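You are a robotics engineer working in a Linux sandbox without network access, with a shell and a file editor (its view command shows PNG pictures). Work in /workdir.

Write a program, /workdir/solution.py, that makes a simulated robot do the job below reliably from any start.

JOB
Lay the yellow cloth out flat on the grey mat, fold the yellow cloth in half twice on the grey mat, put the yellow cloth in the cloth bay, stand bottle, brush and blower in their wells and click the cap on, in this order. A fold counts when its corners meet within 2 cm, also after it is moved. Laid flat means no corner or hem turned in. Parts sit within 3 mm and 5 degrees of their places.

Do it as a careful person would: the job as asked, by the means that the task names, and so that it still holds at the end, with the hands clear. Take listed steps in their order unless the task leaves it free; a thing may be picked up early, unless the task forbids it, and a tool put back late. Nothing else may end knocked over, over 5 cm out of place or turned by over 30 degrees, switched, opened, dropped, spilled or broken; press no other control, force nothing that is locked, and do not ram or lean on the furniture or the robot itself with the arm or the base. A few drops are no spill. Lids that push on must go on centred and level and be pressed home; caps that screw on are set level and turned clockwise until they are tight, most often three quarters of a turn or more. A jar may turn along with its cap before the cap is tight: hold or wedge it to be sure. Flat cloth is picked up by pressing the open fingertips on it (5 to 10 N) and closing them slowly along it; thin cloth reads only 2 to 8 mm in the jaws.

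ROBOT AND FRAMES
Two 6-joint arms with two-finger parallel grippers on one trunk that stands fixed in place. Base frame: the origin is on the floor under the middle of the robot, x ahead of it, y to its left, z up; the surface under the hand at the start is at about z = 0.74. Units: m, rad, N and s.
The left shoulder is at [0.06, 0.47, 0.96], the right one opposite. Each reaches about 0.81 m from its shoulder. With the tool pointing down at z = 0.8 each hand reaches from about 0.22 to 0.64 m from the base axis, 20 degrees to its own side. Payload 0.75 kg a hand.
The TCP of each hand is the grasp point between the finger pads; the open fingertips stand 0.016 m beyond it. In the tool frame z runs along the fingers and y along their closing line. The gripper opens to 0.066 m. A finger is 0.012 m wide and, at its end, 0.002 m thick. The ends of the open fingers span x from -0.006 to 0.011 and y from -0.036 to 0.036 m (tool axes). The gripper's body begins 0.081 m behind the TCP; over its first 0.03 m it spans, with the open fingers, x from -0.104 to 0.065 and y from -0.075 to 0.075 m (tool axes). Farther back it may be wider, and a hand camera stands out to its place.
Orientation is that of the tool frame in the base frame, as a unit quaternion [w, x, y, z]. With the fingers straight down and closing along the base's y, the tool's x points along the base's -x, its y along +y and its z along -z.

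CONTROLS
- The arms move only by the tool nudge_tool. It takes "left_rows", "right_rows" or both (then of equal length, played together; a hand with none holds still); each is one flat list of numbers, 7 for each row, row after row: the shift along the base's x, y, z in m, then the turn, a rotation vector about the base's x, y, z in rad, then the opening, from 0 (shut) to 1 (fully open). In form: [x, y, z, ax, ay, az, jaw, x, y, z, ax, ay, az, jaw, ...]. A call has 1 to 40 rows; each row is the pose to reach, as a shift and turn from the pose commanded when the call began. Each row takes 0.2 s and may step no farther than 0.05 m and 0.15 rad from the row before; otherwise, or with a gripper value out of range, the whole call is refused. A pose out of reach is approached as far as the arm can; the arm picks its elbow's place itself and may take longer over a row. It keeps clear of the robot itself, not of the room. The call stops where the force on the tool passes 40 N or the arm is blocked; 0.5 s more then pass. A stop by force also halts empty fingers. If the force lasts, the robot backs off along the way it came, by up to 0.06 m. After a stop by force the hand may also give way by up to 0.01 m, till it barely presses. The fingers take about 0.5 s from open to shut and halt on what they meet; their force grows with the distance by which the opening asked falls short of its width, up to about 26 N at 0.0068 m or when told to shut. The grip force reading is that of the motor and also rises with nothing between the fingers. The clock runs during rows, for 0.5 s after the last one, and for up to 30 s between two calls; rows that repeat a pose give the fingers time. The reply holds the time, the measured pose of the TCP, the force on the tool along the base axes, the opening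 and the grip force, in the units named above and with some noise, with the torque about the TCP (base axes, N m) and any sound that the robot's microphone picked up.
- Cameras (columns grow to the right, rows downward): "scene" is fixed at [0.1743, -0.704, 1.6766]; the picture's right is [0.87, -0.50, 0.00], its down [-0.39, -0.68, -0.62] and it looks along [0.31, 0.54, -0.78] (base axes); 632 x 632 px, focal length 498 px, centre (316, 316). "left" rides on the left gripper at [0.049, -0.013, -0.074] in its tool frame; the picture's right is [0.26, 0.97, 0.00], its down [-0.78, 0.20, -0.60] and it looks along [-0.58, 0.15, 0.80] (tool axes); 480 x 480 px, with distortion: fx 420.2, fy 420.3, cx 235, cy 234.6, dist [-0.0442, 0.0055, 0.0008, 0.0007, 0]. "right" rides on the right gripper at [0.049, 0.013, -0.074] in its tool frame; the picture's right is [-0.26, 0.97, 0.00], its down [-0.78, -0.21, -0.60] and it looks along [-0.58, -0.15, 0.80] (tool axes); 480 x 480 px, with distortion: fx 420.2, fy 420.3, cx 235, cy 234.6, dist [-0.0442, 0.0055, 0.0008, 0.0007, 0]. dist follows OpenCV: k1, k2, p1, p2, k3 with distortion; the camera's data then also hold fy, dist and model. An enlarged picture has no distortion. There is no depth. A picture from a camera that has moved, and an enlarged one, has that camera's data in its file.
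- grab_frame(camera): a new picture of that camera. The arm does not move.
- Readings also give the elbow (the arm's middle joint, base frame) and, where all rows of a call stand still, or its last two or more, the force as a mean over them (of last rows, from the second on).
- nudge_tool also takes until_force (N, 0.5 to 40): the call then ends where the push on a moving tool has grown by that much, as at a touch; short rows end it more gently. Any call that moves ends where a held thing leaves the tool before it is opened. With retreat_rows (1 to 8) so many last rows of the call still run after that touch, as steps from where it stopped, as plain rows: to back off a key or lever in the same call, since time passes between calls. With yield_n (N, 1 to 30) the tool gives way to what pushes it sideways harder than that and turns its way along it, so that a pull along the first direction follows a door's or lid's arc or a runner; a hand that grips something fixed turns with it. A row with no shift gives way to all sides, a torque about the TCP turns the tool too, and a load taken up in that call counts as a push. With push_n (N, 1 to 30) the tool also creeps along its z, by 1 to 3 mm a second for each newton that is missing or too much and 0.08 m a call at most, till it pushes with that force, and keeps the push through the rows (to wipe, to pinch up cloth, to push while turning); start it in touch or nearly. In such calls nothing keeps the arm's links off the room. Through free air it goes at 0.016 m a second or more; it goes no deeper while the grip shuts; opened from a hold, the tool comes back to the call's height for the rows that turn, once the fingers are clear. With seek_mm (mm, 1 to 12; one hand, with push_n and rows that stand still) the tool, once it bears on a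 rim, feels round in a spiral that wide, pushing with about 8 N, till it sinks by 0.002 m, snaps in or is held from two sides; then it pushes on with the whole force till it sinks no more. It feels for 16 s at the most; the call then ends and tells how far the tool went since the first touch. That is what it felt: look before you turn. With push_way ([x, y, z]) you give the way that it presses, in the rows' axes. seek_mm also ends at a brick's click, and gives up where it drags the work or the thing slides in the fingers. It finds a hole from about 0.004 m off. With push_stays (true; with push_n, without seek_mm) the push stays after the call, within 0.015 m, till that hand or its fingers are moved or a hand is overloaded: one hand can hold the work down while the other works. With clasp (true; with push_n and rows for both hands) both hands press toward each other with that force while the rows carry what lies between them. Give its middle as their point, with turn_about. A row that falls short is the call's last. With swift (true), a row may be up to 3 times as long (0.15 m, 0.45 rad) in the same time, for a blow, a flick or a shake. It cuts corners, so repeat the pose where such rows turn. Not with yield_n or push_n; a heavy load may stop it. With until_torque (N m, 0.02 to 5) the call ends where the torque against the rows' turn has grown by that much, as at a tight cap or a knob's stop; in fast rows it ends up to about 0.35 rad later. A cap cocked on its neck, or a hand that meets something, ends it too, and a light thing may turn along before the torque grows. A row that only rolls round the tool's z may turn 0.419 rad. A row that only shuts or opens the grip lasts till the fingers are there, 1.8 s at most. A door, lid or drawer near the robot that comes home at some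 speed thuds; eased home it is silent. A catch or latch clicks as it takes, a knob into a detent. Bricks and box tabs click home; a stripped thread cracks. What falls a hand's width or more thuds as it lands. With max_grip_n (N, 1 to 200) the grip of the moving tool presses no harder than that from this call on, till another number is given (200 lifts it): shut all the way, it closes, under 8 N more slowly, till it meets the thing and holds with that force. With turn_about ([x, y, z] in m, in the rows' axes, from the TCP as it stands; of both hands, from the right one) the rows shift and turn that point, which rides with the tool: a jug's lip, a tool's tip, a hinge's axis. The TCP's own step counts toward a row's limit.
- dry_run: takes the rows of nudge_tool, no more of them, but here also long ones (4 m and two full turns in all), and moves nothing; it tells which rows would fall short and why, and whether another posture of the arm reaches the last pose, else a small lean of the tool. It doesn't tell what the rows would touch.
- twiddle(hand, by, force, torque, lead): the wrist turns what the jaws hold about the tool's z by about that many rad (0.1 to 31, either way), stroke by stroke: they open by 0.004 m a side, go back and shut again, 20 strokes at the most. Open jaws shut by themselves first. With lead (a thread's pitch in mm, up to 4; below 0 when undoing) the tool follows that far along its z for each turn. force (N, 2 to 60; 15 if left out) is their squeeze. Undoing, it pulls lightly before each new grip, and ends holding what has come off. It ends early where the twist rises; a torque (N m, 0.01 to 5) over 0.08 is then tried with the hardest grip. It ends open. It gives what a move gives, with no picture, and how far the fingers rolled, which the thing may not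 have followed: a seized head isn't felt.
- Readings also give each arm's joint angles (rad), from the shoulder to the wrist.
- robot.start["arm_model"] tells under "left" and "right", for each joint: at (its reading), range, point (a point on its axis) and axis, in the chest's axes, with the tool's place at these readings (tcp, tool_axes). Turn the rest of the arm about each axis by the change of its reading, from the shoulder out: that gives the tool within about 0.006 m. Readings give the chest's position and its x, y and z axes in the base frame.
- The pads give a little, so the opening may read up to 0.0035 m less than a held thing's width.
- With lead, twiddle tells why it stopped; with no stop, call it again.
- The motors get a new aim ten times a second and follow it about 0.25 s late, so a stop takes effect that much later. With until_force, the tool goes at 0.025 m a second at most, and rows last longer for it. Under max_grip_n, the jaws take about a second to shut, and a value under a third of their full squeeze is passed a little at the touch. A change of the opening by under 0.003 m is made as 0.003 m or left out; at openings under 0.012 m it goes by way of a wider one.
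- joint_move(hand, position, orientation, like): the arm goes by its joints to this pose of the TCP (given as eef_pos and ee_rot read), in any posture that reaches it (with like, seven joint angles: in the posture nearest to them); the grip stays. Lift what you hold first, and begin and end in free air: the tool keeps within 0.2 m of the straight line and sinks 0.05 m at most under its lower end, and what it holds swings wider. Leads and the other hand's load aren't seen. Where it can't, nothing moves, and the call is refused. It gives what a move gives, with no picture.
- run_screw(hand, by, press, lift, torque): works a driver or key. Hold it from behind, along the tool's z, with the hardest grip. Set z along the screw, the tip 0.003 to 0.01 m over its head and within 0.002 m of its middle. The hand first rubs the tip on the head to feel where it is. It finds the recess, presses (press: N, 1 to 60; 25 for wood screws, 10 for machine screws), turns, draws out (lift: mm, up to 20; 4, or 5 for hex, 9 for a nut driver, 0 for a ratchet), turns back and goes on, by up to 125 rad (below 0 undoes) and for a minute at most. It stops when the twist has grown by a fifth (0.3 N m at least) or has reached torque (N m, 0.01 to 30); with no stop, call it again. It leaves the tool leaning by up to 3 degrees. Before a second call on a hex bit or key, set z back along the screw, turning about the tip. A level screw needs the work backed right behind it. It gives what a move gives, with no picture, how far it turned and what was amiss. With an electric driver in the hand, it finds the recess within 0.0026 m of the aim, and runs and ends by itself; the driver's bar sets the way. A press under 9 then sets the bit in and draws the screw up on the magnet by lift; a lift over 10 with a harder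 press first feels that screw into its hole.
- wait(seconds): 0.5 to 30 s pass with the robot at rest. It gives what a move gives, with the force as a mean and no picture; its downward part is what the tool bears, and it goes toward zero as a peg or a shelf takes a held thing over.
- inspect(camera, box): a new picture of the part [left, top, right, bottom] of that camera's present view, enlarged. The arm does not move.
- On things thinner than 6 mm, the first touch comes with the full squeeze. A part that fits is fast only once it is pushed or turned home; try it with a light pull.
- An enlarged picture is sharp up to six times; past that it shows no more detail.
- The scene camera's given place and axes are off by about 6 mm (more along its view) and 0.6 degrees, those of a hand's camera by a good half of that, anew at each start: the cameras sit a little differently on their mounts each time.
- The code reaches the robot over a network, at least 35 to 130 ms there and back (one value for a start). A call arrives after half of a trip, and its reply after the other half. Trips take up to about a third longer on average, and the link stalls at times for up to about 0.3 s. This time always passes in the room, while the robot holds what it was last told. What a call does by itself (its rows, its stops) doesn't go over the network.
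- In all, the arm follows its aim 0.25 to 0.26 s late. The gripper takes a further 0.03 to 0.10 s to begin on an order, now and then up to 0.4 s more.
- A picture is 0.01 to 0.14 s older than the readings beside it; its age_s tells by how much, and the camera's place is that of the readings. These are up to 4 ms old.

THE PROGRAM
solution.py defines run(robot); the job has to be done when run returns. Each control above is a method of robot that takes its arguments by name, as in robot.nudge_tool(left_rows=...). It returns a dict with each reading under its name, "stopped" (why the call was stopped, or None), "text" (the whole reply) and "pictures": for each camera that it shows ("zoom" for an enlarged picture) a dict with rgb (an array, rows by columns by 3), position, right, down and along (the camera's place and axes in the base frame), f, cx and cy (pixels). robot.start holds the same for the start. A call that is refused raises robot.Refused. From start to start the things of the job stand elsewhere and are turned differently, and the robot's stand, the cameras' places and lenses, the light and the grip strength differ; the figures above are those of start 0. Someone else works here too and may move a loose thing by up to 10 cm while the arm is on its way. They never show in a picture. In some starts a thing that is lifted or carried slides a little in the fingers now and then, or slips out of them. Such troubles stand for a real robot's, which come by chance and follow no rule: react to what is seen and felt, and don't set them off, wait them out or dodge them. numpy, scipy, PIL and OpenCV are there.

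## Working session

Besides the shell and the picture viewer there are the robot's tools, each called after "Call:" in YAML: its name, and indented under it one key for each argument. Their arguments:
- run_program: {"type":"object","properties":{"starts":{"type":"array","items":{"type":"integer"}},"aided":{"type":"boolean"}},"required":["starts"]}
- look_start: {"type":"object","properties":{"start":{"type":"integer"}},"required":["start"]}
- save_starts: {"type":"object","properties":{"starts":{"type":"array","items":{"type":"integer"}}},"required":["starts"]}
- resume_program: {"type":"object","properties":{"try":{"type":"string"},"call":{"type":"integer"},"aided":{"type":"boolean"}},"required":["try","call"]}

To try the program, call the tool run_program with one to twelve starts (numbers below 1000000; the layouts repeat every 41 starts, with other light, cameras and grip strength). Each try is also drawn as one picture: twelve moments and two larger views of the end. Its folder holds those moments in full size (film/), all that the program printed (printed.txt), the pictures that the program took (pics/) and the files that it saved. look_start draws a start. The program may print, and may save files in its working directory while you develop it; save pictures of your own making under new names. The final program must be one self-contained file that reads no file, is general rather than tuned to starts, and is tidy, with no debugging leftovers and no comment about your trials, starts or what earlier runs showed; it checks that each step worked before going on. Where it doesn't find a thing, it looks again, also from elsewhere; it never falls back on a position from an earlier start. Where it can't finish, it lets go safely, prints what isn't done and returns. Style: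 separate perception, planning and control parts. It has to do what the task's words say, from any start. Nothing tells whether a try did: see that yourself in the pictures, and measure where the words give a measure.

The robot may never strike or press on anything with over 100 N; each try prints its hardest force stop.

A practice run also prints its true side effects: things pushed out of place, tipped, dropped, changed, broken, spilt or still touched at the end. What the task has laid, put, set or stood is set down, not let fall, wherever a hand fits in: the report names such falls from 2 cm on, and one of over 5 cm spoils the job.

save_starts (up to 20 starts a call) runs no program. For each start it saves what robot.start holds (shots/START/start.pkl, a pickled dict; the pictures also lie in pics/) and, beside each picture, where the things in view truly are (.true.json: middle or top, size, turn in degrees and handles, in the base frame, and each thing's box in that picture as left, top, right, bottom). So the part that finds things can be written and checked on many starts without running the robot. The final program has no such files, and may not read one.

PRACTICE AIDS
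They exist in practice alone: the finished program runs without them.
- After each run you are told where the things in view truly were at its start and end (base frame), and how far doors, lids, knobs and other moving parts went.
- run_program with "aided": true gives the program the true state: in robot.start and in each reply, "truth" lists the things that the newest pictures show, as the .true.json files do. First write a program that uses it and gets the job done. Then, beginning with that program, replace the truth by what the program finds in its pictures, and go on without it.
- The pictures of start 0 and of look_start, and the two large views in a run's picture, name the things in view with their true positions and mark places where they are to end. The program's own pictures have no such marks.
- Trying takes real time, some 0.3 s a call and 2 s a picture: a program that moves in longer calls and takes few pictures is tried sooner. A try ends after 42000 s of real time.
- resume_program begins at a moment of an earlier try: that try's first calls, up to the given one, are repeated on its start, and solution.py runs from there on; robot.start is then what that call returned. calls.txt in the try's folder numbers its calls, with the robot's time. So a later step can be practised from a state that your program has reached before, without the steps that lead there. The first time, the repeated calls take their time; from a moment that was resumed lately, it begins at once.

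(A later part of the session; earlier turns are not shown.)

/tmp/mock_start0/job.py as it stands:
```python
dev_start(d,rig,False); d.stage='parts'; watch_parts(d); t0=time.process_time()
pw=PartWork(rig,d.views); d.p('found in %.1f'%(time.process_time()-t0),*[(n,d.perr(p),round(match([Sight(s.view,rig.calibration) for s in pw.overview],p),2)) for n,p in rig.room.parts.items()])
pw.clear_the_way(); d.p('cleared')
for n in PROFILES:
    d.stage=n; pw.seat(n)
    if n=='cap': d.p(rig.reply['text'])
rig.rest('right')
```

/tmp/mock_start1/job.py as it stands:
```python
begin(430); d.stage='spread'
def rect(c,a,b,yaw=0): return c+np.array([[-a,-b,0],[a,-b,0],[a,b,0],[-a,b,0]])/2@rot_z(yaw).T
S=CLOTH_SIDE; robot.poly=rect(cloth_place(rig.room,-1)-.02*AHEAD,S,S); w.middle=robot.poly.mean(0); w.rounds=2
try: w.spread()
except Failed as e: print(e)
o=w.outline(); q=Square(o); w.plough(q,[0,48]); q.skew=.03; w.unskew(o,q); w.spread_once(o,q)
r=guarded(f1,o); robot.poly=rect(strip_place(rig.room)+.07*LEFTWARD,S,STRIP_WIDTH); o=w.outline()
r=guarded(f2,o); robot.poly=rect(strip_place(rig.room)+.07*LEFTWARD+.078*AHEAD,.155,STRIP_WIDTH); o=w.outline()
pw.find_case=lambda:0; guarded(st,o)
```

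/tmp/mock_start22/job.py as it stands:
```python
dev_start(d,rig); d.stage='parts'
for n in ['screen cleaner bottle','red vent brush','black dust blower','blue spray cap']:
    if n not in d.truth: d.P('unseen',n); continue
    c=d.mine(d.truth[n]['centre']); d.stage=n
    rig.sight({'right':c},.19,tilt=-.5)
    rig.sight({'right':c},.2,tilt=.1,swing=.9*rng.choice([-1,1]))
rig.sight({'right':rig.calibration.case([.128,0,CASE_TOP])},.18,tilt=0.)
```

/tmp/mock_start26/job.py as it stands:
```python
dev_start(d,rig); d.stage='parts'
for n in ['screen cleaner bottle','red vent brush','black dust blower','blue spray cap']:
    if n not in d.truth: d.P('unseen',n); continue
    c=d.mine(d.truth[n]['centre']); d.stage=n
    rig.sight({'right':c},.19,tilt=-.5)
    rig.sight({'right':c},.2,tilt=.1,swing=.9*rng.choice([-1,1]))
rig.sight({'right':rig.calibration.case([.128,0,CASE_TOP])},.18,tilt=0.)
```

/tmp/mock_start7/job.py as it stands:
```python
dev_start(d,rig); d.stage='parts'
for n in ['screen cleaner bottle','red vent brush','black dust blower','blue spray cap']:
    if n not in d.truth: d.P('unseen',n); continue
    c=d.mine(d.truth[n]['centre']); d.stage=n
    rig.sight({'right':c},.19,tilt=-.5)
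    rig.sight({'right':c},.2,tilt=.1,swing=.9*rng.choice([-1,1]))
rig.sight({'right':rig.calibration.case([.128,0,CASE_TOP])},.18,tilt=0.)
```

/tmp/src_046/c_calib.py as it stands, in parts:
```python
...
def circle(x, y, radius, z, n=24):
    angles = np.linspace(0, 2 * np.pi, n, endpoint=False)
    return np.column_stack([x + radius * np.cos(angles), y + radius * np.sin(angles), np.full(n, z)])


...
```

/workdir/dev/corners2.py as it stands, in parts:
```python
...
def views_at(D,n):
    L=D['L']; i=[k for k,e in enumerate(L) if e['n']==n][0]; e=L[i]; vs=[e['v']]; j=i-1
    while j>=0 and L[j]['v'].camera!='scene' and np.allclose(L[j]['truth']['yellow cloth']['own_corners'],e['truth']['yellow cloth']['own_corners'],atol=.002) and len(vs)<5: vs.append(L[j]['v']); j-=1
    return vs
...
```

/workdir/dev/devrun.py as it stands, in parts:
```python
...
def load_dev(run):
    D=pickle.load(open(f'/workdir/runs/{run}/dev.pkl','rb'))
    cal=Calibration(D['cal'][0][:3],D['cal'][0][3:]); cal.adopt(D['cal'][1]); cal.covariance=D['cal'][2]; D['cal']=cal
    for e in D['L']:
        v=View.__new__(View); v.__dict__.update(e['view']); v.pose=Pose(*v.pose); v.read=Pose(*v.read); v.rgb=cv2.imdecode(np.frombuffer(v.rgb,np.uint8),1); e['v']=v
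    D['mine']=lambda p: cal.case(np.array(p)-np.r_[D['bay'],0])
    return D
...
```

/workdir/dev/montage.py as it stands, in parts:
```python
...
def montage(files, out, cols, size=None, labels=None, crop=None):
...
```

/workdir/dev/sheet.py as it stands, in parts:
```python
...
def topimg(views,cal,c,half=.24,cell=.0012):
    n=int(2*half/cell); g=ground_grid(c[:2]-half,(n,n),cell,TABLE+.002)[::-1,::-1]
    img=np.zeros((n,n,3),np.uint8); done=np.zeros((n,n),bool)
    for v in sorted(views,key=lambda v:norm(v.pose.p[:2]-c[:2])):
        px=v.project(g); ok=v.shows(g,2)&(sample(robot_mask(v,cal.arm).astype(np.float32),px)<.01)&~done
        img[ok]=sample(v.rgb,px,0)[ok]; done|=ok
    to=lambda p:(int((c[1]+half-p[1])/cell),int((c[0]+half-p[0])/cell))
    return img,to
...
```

```bash
cd /workdir/runs; grep -h "stroke [lr]" 029_*/log.txt 2>/dev/null | sed -E 's/^\[[0-9 ]+\] stroke //; s/, /,/g; s/\[[-0-9,]+\] \[[-0-9,]+\] lean [0-9.]+ //' | awk '{print $3">"$5, $7}' | head -60 | paste - - -  | cut -c1-200; cat 035_start2/job.py | head -30; grep -v "^\[.*\] \(pinch\|carried\)" 035_start2/log.txt | cut -c1-160 | head -30
```

```text
[-67,-13,7]>[-3,8,9] [23,7,25]	[-4,5,9]>[4,11,9] [4,8,26]	[-18,48,1]>[-18,-9,1] [7,7,19]
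[-28,-16,19]>[9,-17,10] [43,8,19]	[6,-16,10]>[18,-10,9] [41,19,23]	[-87,-65,1]>[-87,-65,1] [1,0,1]
[-82,-72,1]>[-82,-72,1] [0,0,0]	[-8,30,1]>[30,32,1] [3,32,13]	[-5,-9,1]>[27,-6,1] [3,38,13]
[-31,-6,11]>[-2,7,10] [15,10,23]	[-2,5,10]>[4,20,10] [5,12,26]	[-12,45,1]>[-6,11,1] [9,2,23]
[-16,-13,21]>[12,-23,10] [35,16,28]	[11,-23,10]>[16,-28,11] [20,11,4]	[-81,-42,1]>[-81,-42,1] [0,0,0]
[-76,-52,1]>[-76,-52,1] [0,0,0]	[-37,40,2]>[23,39,2] [37,4,9]	[9,19,5]>[44,7,3] [60,4,9]
[-1,2,1]>[11,8,1] [12,25,17]	[-11,31,2]>[14,18,2] [22,21,15]	[-24,-9,7]>[6,-16,6] [37,21,25]
[5,-15,6]>[9,-26,5] [15,9,1]	[-15,-41,3]>[3,-2,6] [2,3,39]	[19,29,2]>[25,36,2] [15,11,10]
[22,-15,6]>[37,-13,4] [9,11,10]	[12,8,5]>[43,31,4] [4,71,5]	[-34,-30,10]>[35,-18,9] [4,38,5]
[-43,-4,1]>[-114,22,18] [14,10,20]	[-114,19,18]>[-114,19,18] [0,0,0]	[-2,21,4]>[12,11,3] [9,25,31]
[-2,2,4]>[16,-11,5] [44,21,23]	[-19,-31,9]>[15,-25,6] [43,27,9]	[-97,3,18]>[5,31,1] [36,41,67]
[-10,48,3]>[7,40,3] [6,8,25]	[-15,-8,7]>[15,-8,4] [42,21,32]	[-27,37,3]>[10,39,2] [6,26,36]
[12,8,7]>[38,9,7] [6,37,36]	[-14,27,2]>[19,36,2] [37,39,7]	[5,-24,1]>[44,-19,1] [37,35,7]
[-11,-1,10]>[5,-7,1] [30,12,36]	[-22,29,2]>[-17,-5,6] [11,14,14]	[-28,-21,17]>[12,-24,12] [24,15,47]
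[9,-24,12]>[17,-19,13] [12,15,11]	[-12,-49,1]>[2,-3,1] [4,14,35]	[-4,33,4]>[15,35,2] [23,13,5]
[12,30,1]>[24,35,1] [23,19,5]	[-7,-6,13]>[7,-9,13] [32,23,31]	[7,-122,2]>[8,-120,2] [1,4,4]
[4,-120,2]>[5,-119,2] [0,1,1]	[-33,-5,10]>[0,3,10] [21,16,13]	[-1,2,10]>[-11,29,11] [13,7,8]
[-11,31,1]>[1,5,1] [40,8,5]	[-13,-8,7]>[9,-4,6] [13,30,27]	[10,-4,6]>[17,-11,2] [13,18,22]
[-24,-36,1]>[-25,19,1] [29,15,36]	[-67,33,9]>[11,35,10] [9,40,6]	[-6,4,5]>[34,2,5] [9,78,6]
[-29,-4,6]>[3,21,7] [4,15,29]	[-2,17,7]>[3,32,7] [8,16,30]	[-22,58,10]>[-32,-17,7] [16,4,38]
begin(2); d.P(r3(d.cloth()[0])); F,N=named(); way=unit(at_height(N['left']+N['right']-F['left']-F['right'],0))
last,out2,show=classic(F,N,way)
plough({h:last[h].at(last[h].tip-.012*out2[h]) for h in HANDS},out2,show)
w.middle=d.cloth()[0].mean(0)+.08*AHEAD; w.outline(distance=.38)
[1 103] [[314, -284, 741], [618, -252, 743], [599, 52, 752], [291, 29, 744]]
[1 103] alpha [22, -2] lean [(0.75), (0.25)] facing [(-1.14), (1.66)]
[7 114] offsets [[34, 23, 0], [37, -9, 0]]
[8 117] hooked [([1, -4, 1], [3, 3, 0], 0.0023), ([3, -11, -2], [4, 0, 0], 0.0062)]
[11 121]  over [('l', [-40, -23, 6]), ('r', [-44, -2, 16])] target moved [[9, 3], [7, 4]] [0.0023, 0.0023]
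[17 125]  pressed [('l', [-39, -24, 2]), ('r', [-44, -3, 4])] target moved [[5, 4], [0, 3]] [0.0023, 0.0023]
[17 125]   at [[0, -1, 7], [0, 2, 2]]
[18 127]  opened [('l', [-43, -19, -1]), ('r', [-41, -5, 7])] target moved [[0, 3], [-2, 3]] [0.0398, 0.0398]
[21 128]  lifted [('l', [-63, -14, 12]), ('r', [-50, -3, 8])] target moved [[-1, 3], [-3, 3]] [0.0398, 0.0394]
[30 137]  ploughed [('l', [-59, -4, 5]), ('r', [-35, -5, 11])] target moved [[1, 0], [2, 2]] [0.0659, 0.0659]
[33 138]  left [('l', [-62, -4, 7]), ('r', [-37, -4, 10])] target moved [[1, 1], [-2, 2]] [0.0655, 0.0659]
[40 144] outline area 0.46 ([[315, -284, 741], [351, -278, 751], [354, 28, 751], [292, 27, 744]], 0.47) [((1.0), 0, 5), ((0.93), 1, 105), ((1.0), 2, 82), ((1.0)
[40 144]    sheet [142, 320, 143, 311] ragged 3 blunt [1, 3, 4, 3] true sides [39, 306, 62, 313]
```

```bash
cd /workdir/dev; cat > heaps.py <<'E'
"""python heaps.py out cols half batch index: the index-th outline of each start"""
from corners2 import *
T=[]
for run in sorted(glob.glob(f'/workdir/runs/{sys.argv[4]}_start*'))[:int(sys.argv[6]) if len(sys.argv)>6 else 99]:
    D=load_dev(run.split('/')[-1]); ev=[e for e in D['events'] if e['kind']=='outline']
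    for i in eval(sys.argv[5]):
        E=ev[i]; h=float(sys.argv[3]); img,to=topimg(views_at(D,E['n']),D['cal'],E['centre'],h,h/200)
        for k,c in enumerate(E['C']): cv2.circle(img,to(c),2,(255,0,0),-1); cv2.putText(img,f'{k}:{int((c[2]-TABLE)*1000)}',tuple(np.add(to(c),6)),0,.45,(255,0,0),1)
        for t in E['tips']:
            t=Tip(*t)
            if t.score>.2: cv2.line(img,to(t.point),to(t.point+.03*t.score*t.out),(0,255,0),1)
        T.append((img,run.split('start')[-1]+' #%d'%i))
montage([t[0] for t in T],sys.argv[1],int(sys.argv[2]),400,[t[1] for t in T])
E
python heaps.py /tmp/a.png 4 .16 047 [0]
```

```text
(no output)
```

View /tmp/a.png

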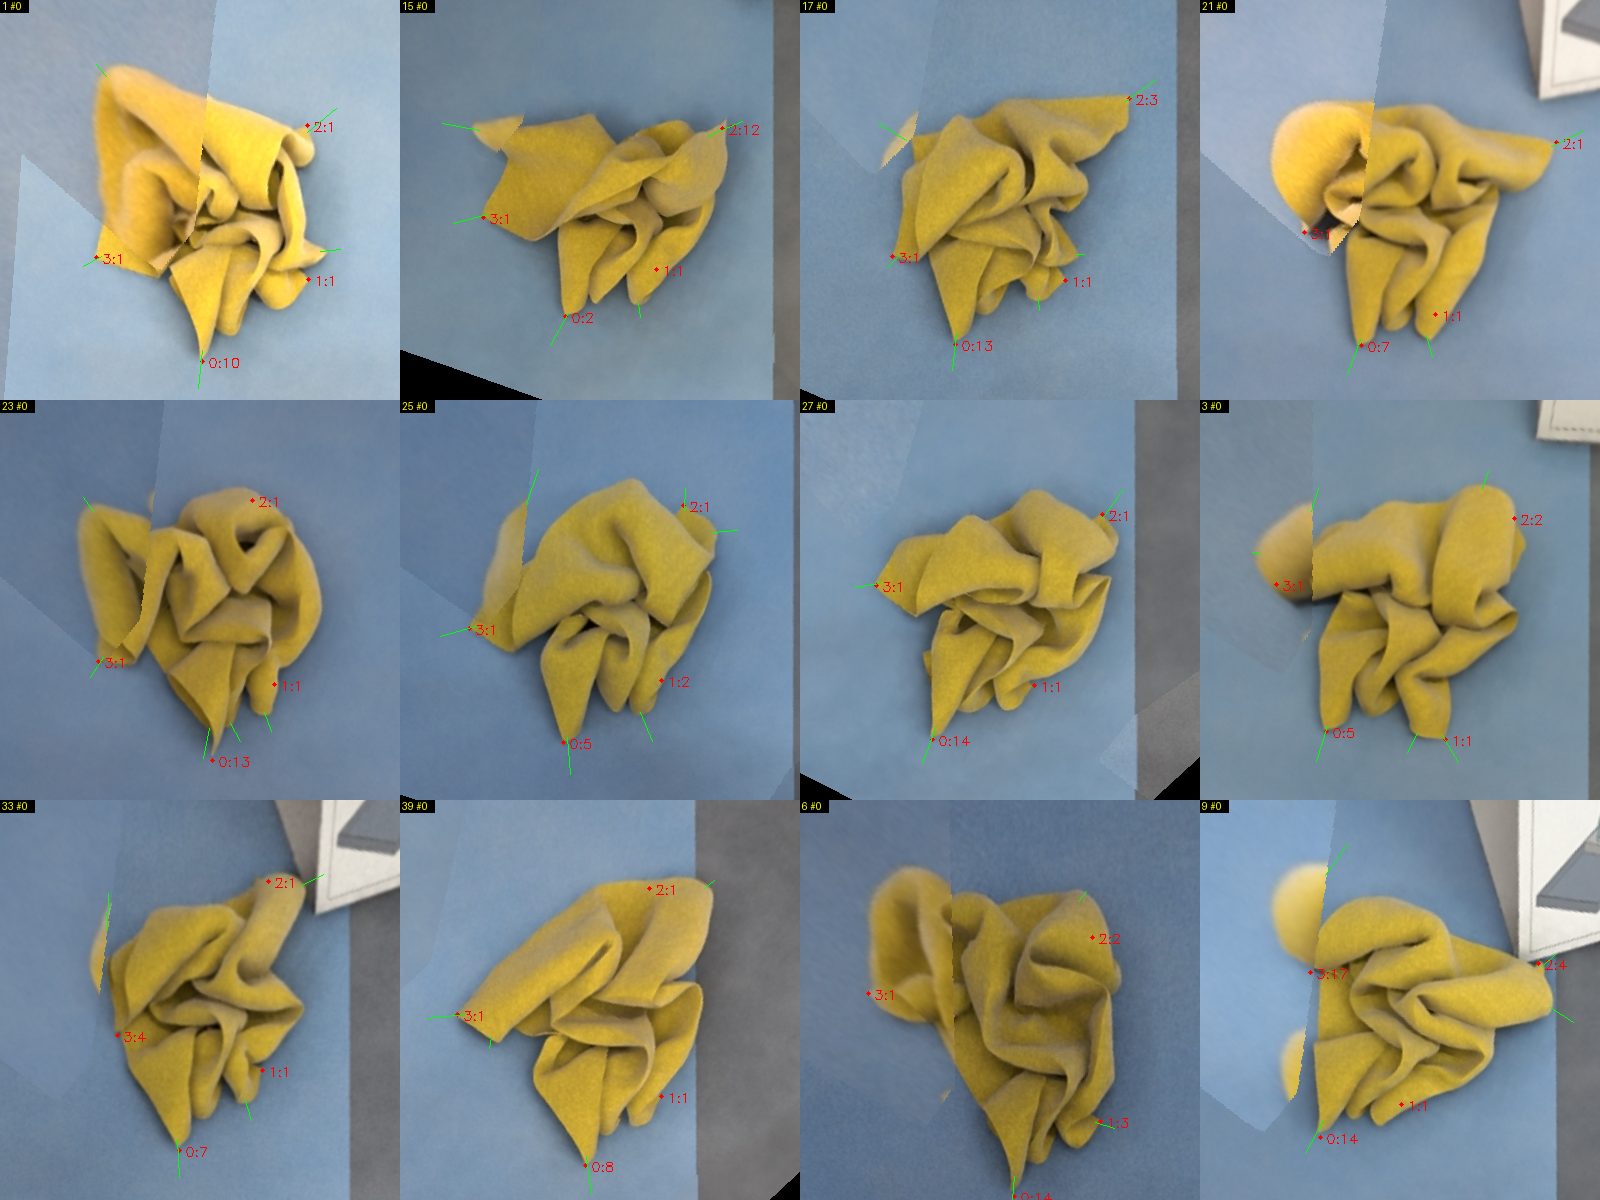

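```bash
cd /workdir/dev; python heaps.py /tmp/a.png 4 .22 047 [1]; cd ../runs; for s in 1 15 17 21 23 25 27 3 33 39 6 9; do echo -n "$s: "; grep -E "pinched|stretched" 047_start$s/log.txt | head -6 | sed -E "s/^\[[0-9 ]+\] //; s/\(\[\[.*//; s/, \[[-0-9, ]+\], [0-9.e-]+\)//g; s/pinched //; s/(stretched [0-9]+).*/\1/; s/[{}'( ]//g" | paste -sd'|'; done
```

```text
1: l:0,27|l:2,11,r:0,31|stretched351|l:3,5,r:0,27|l:3,5,r:0,33|r:0,15
15: l:0,31|l:3,5,r:0,39|stretched276|l:2,9,r:1,30|r:3,27|r:0,29
17: l:0,29|r:0,28|r:0,27,l:2,8|stretched360|l:3,8,r:0,25|stretched234
21: l:0,31|r:0,34|r:0,38,l:2,21|stretched341|l:2,22,r:3,5|stretched285
23: l:1,42|l:2,9,r:0,27|stretched352|l:3,41,r:0,20|stretched254|l:3,7,r:0,1
25: l:0,27|l:2,47,r:0,28|stretched363|l:3,7,r:0,15|stretched280|l:2,6,r:1,20
27: l:0,31|r:0,29|r:0,30,l:3,29|stretched205|l:3,15,r:0,25|stretched222
3: l:0,26|r:0,32|r:0,33,l:3,25|stretched258|l:2,142,r:1,140|r:1,9
33: l:0,33|l:3,4,r:0,20|stretched285|l:3,22,r:0,12|l:0,28,r:1,10|stretched227
39: l:2,39,r:0,29|stretched354|l:3,1,r:0,21|stretched277|l:3,134,r:1,141|r:0,138
6: l:0,43|l:3,5,r:0,32|stretched284|l:3,21,r:0,2
9: l:0,35|l:3,3,r:0,34|stretched282|l:3,141,r:1,138|r:3,131
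```

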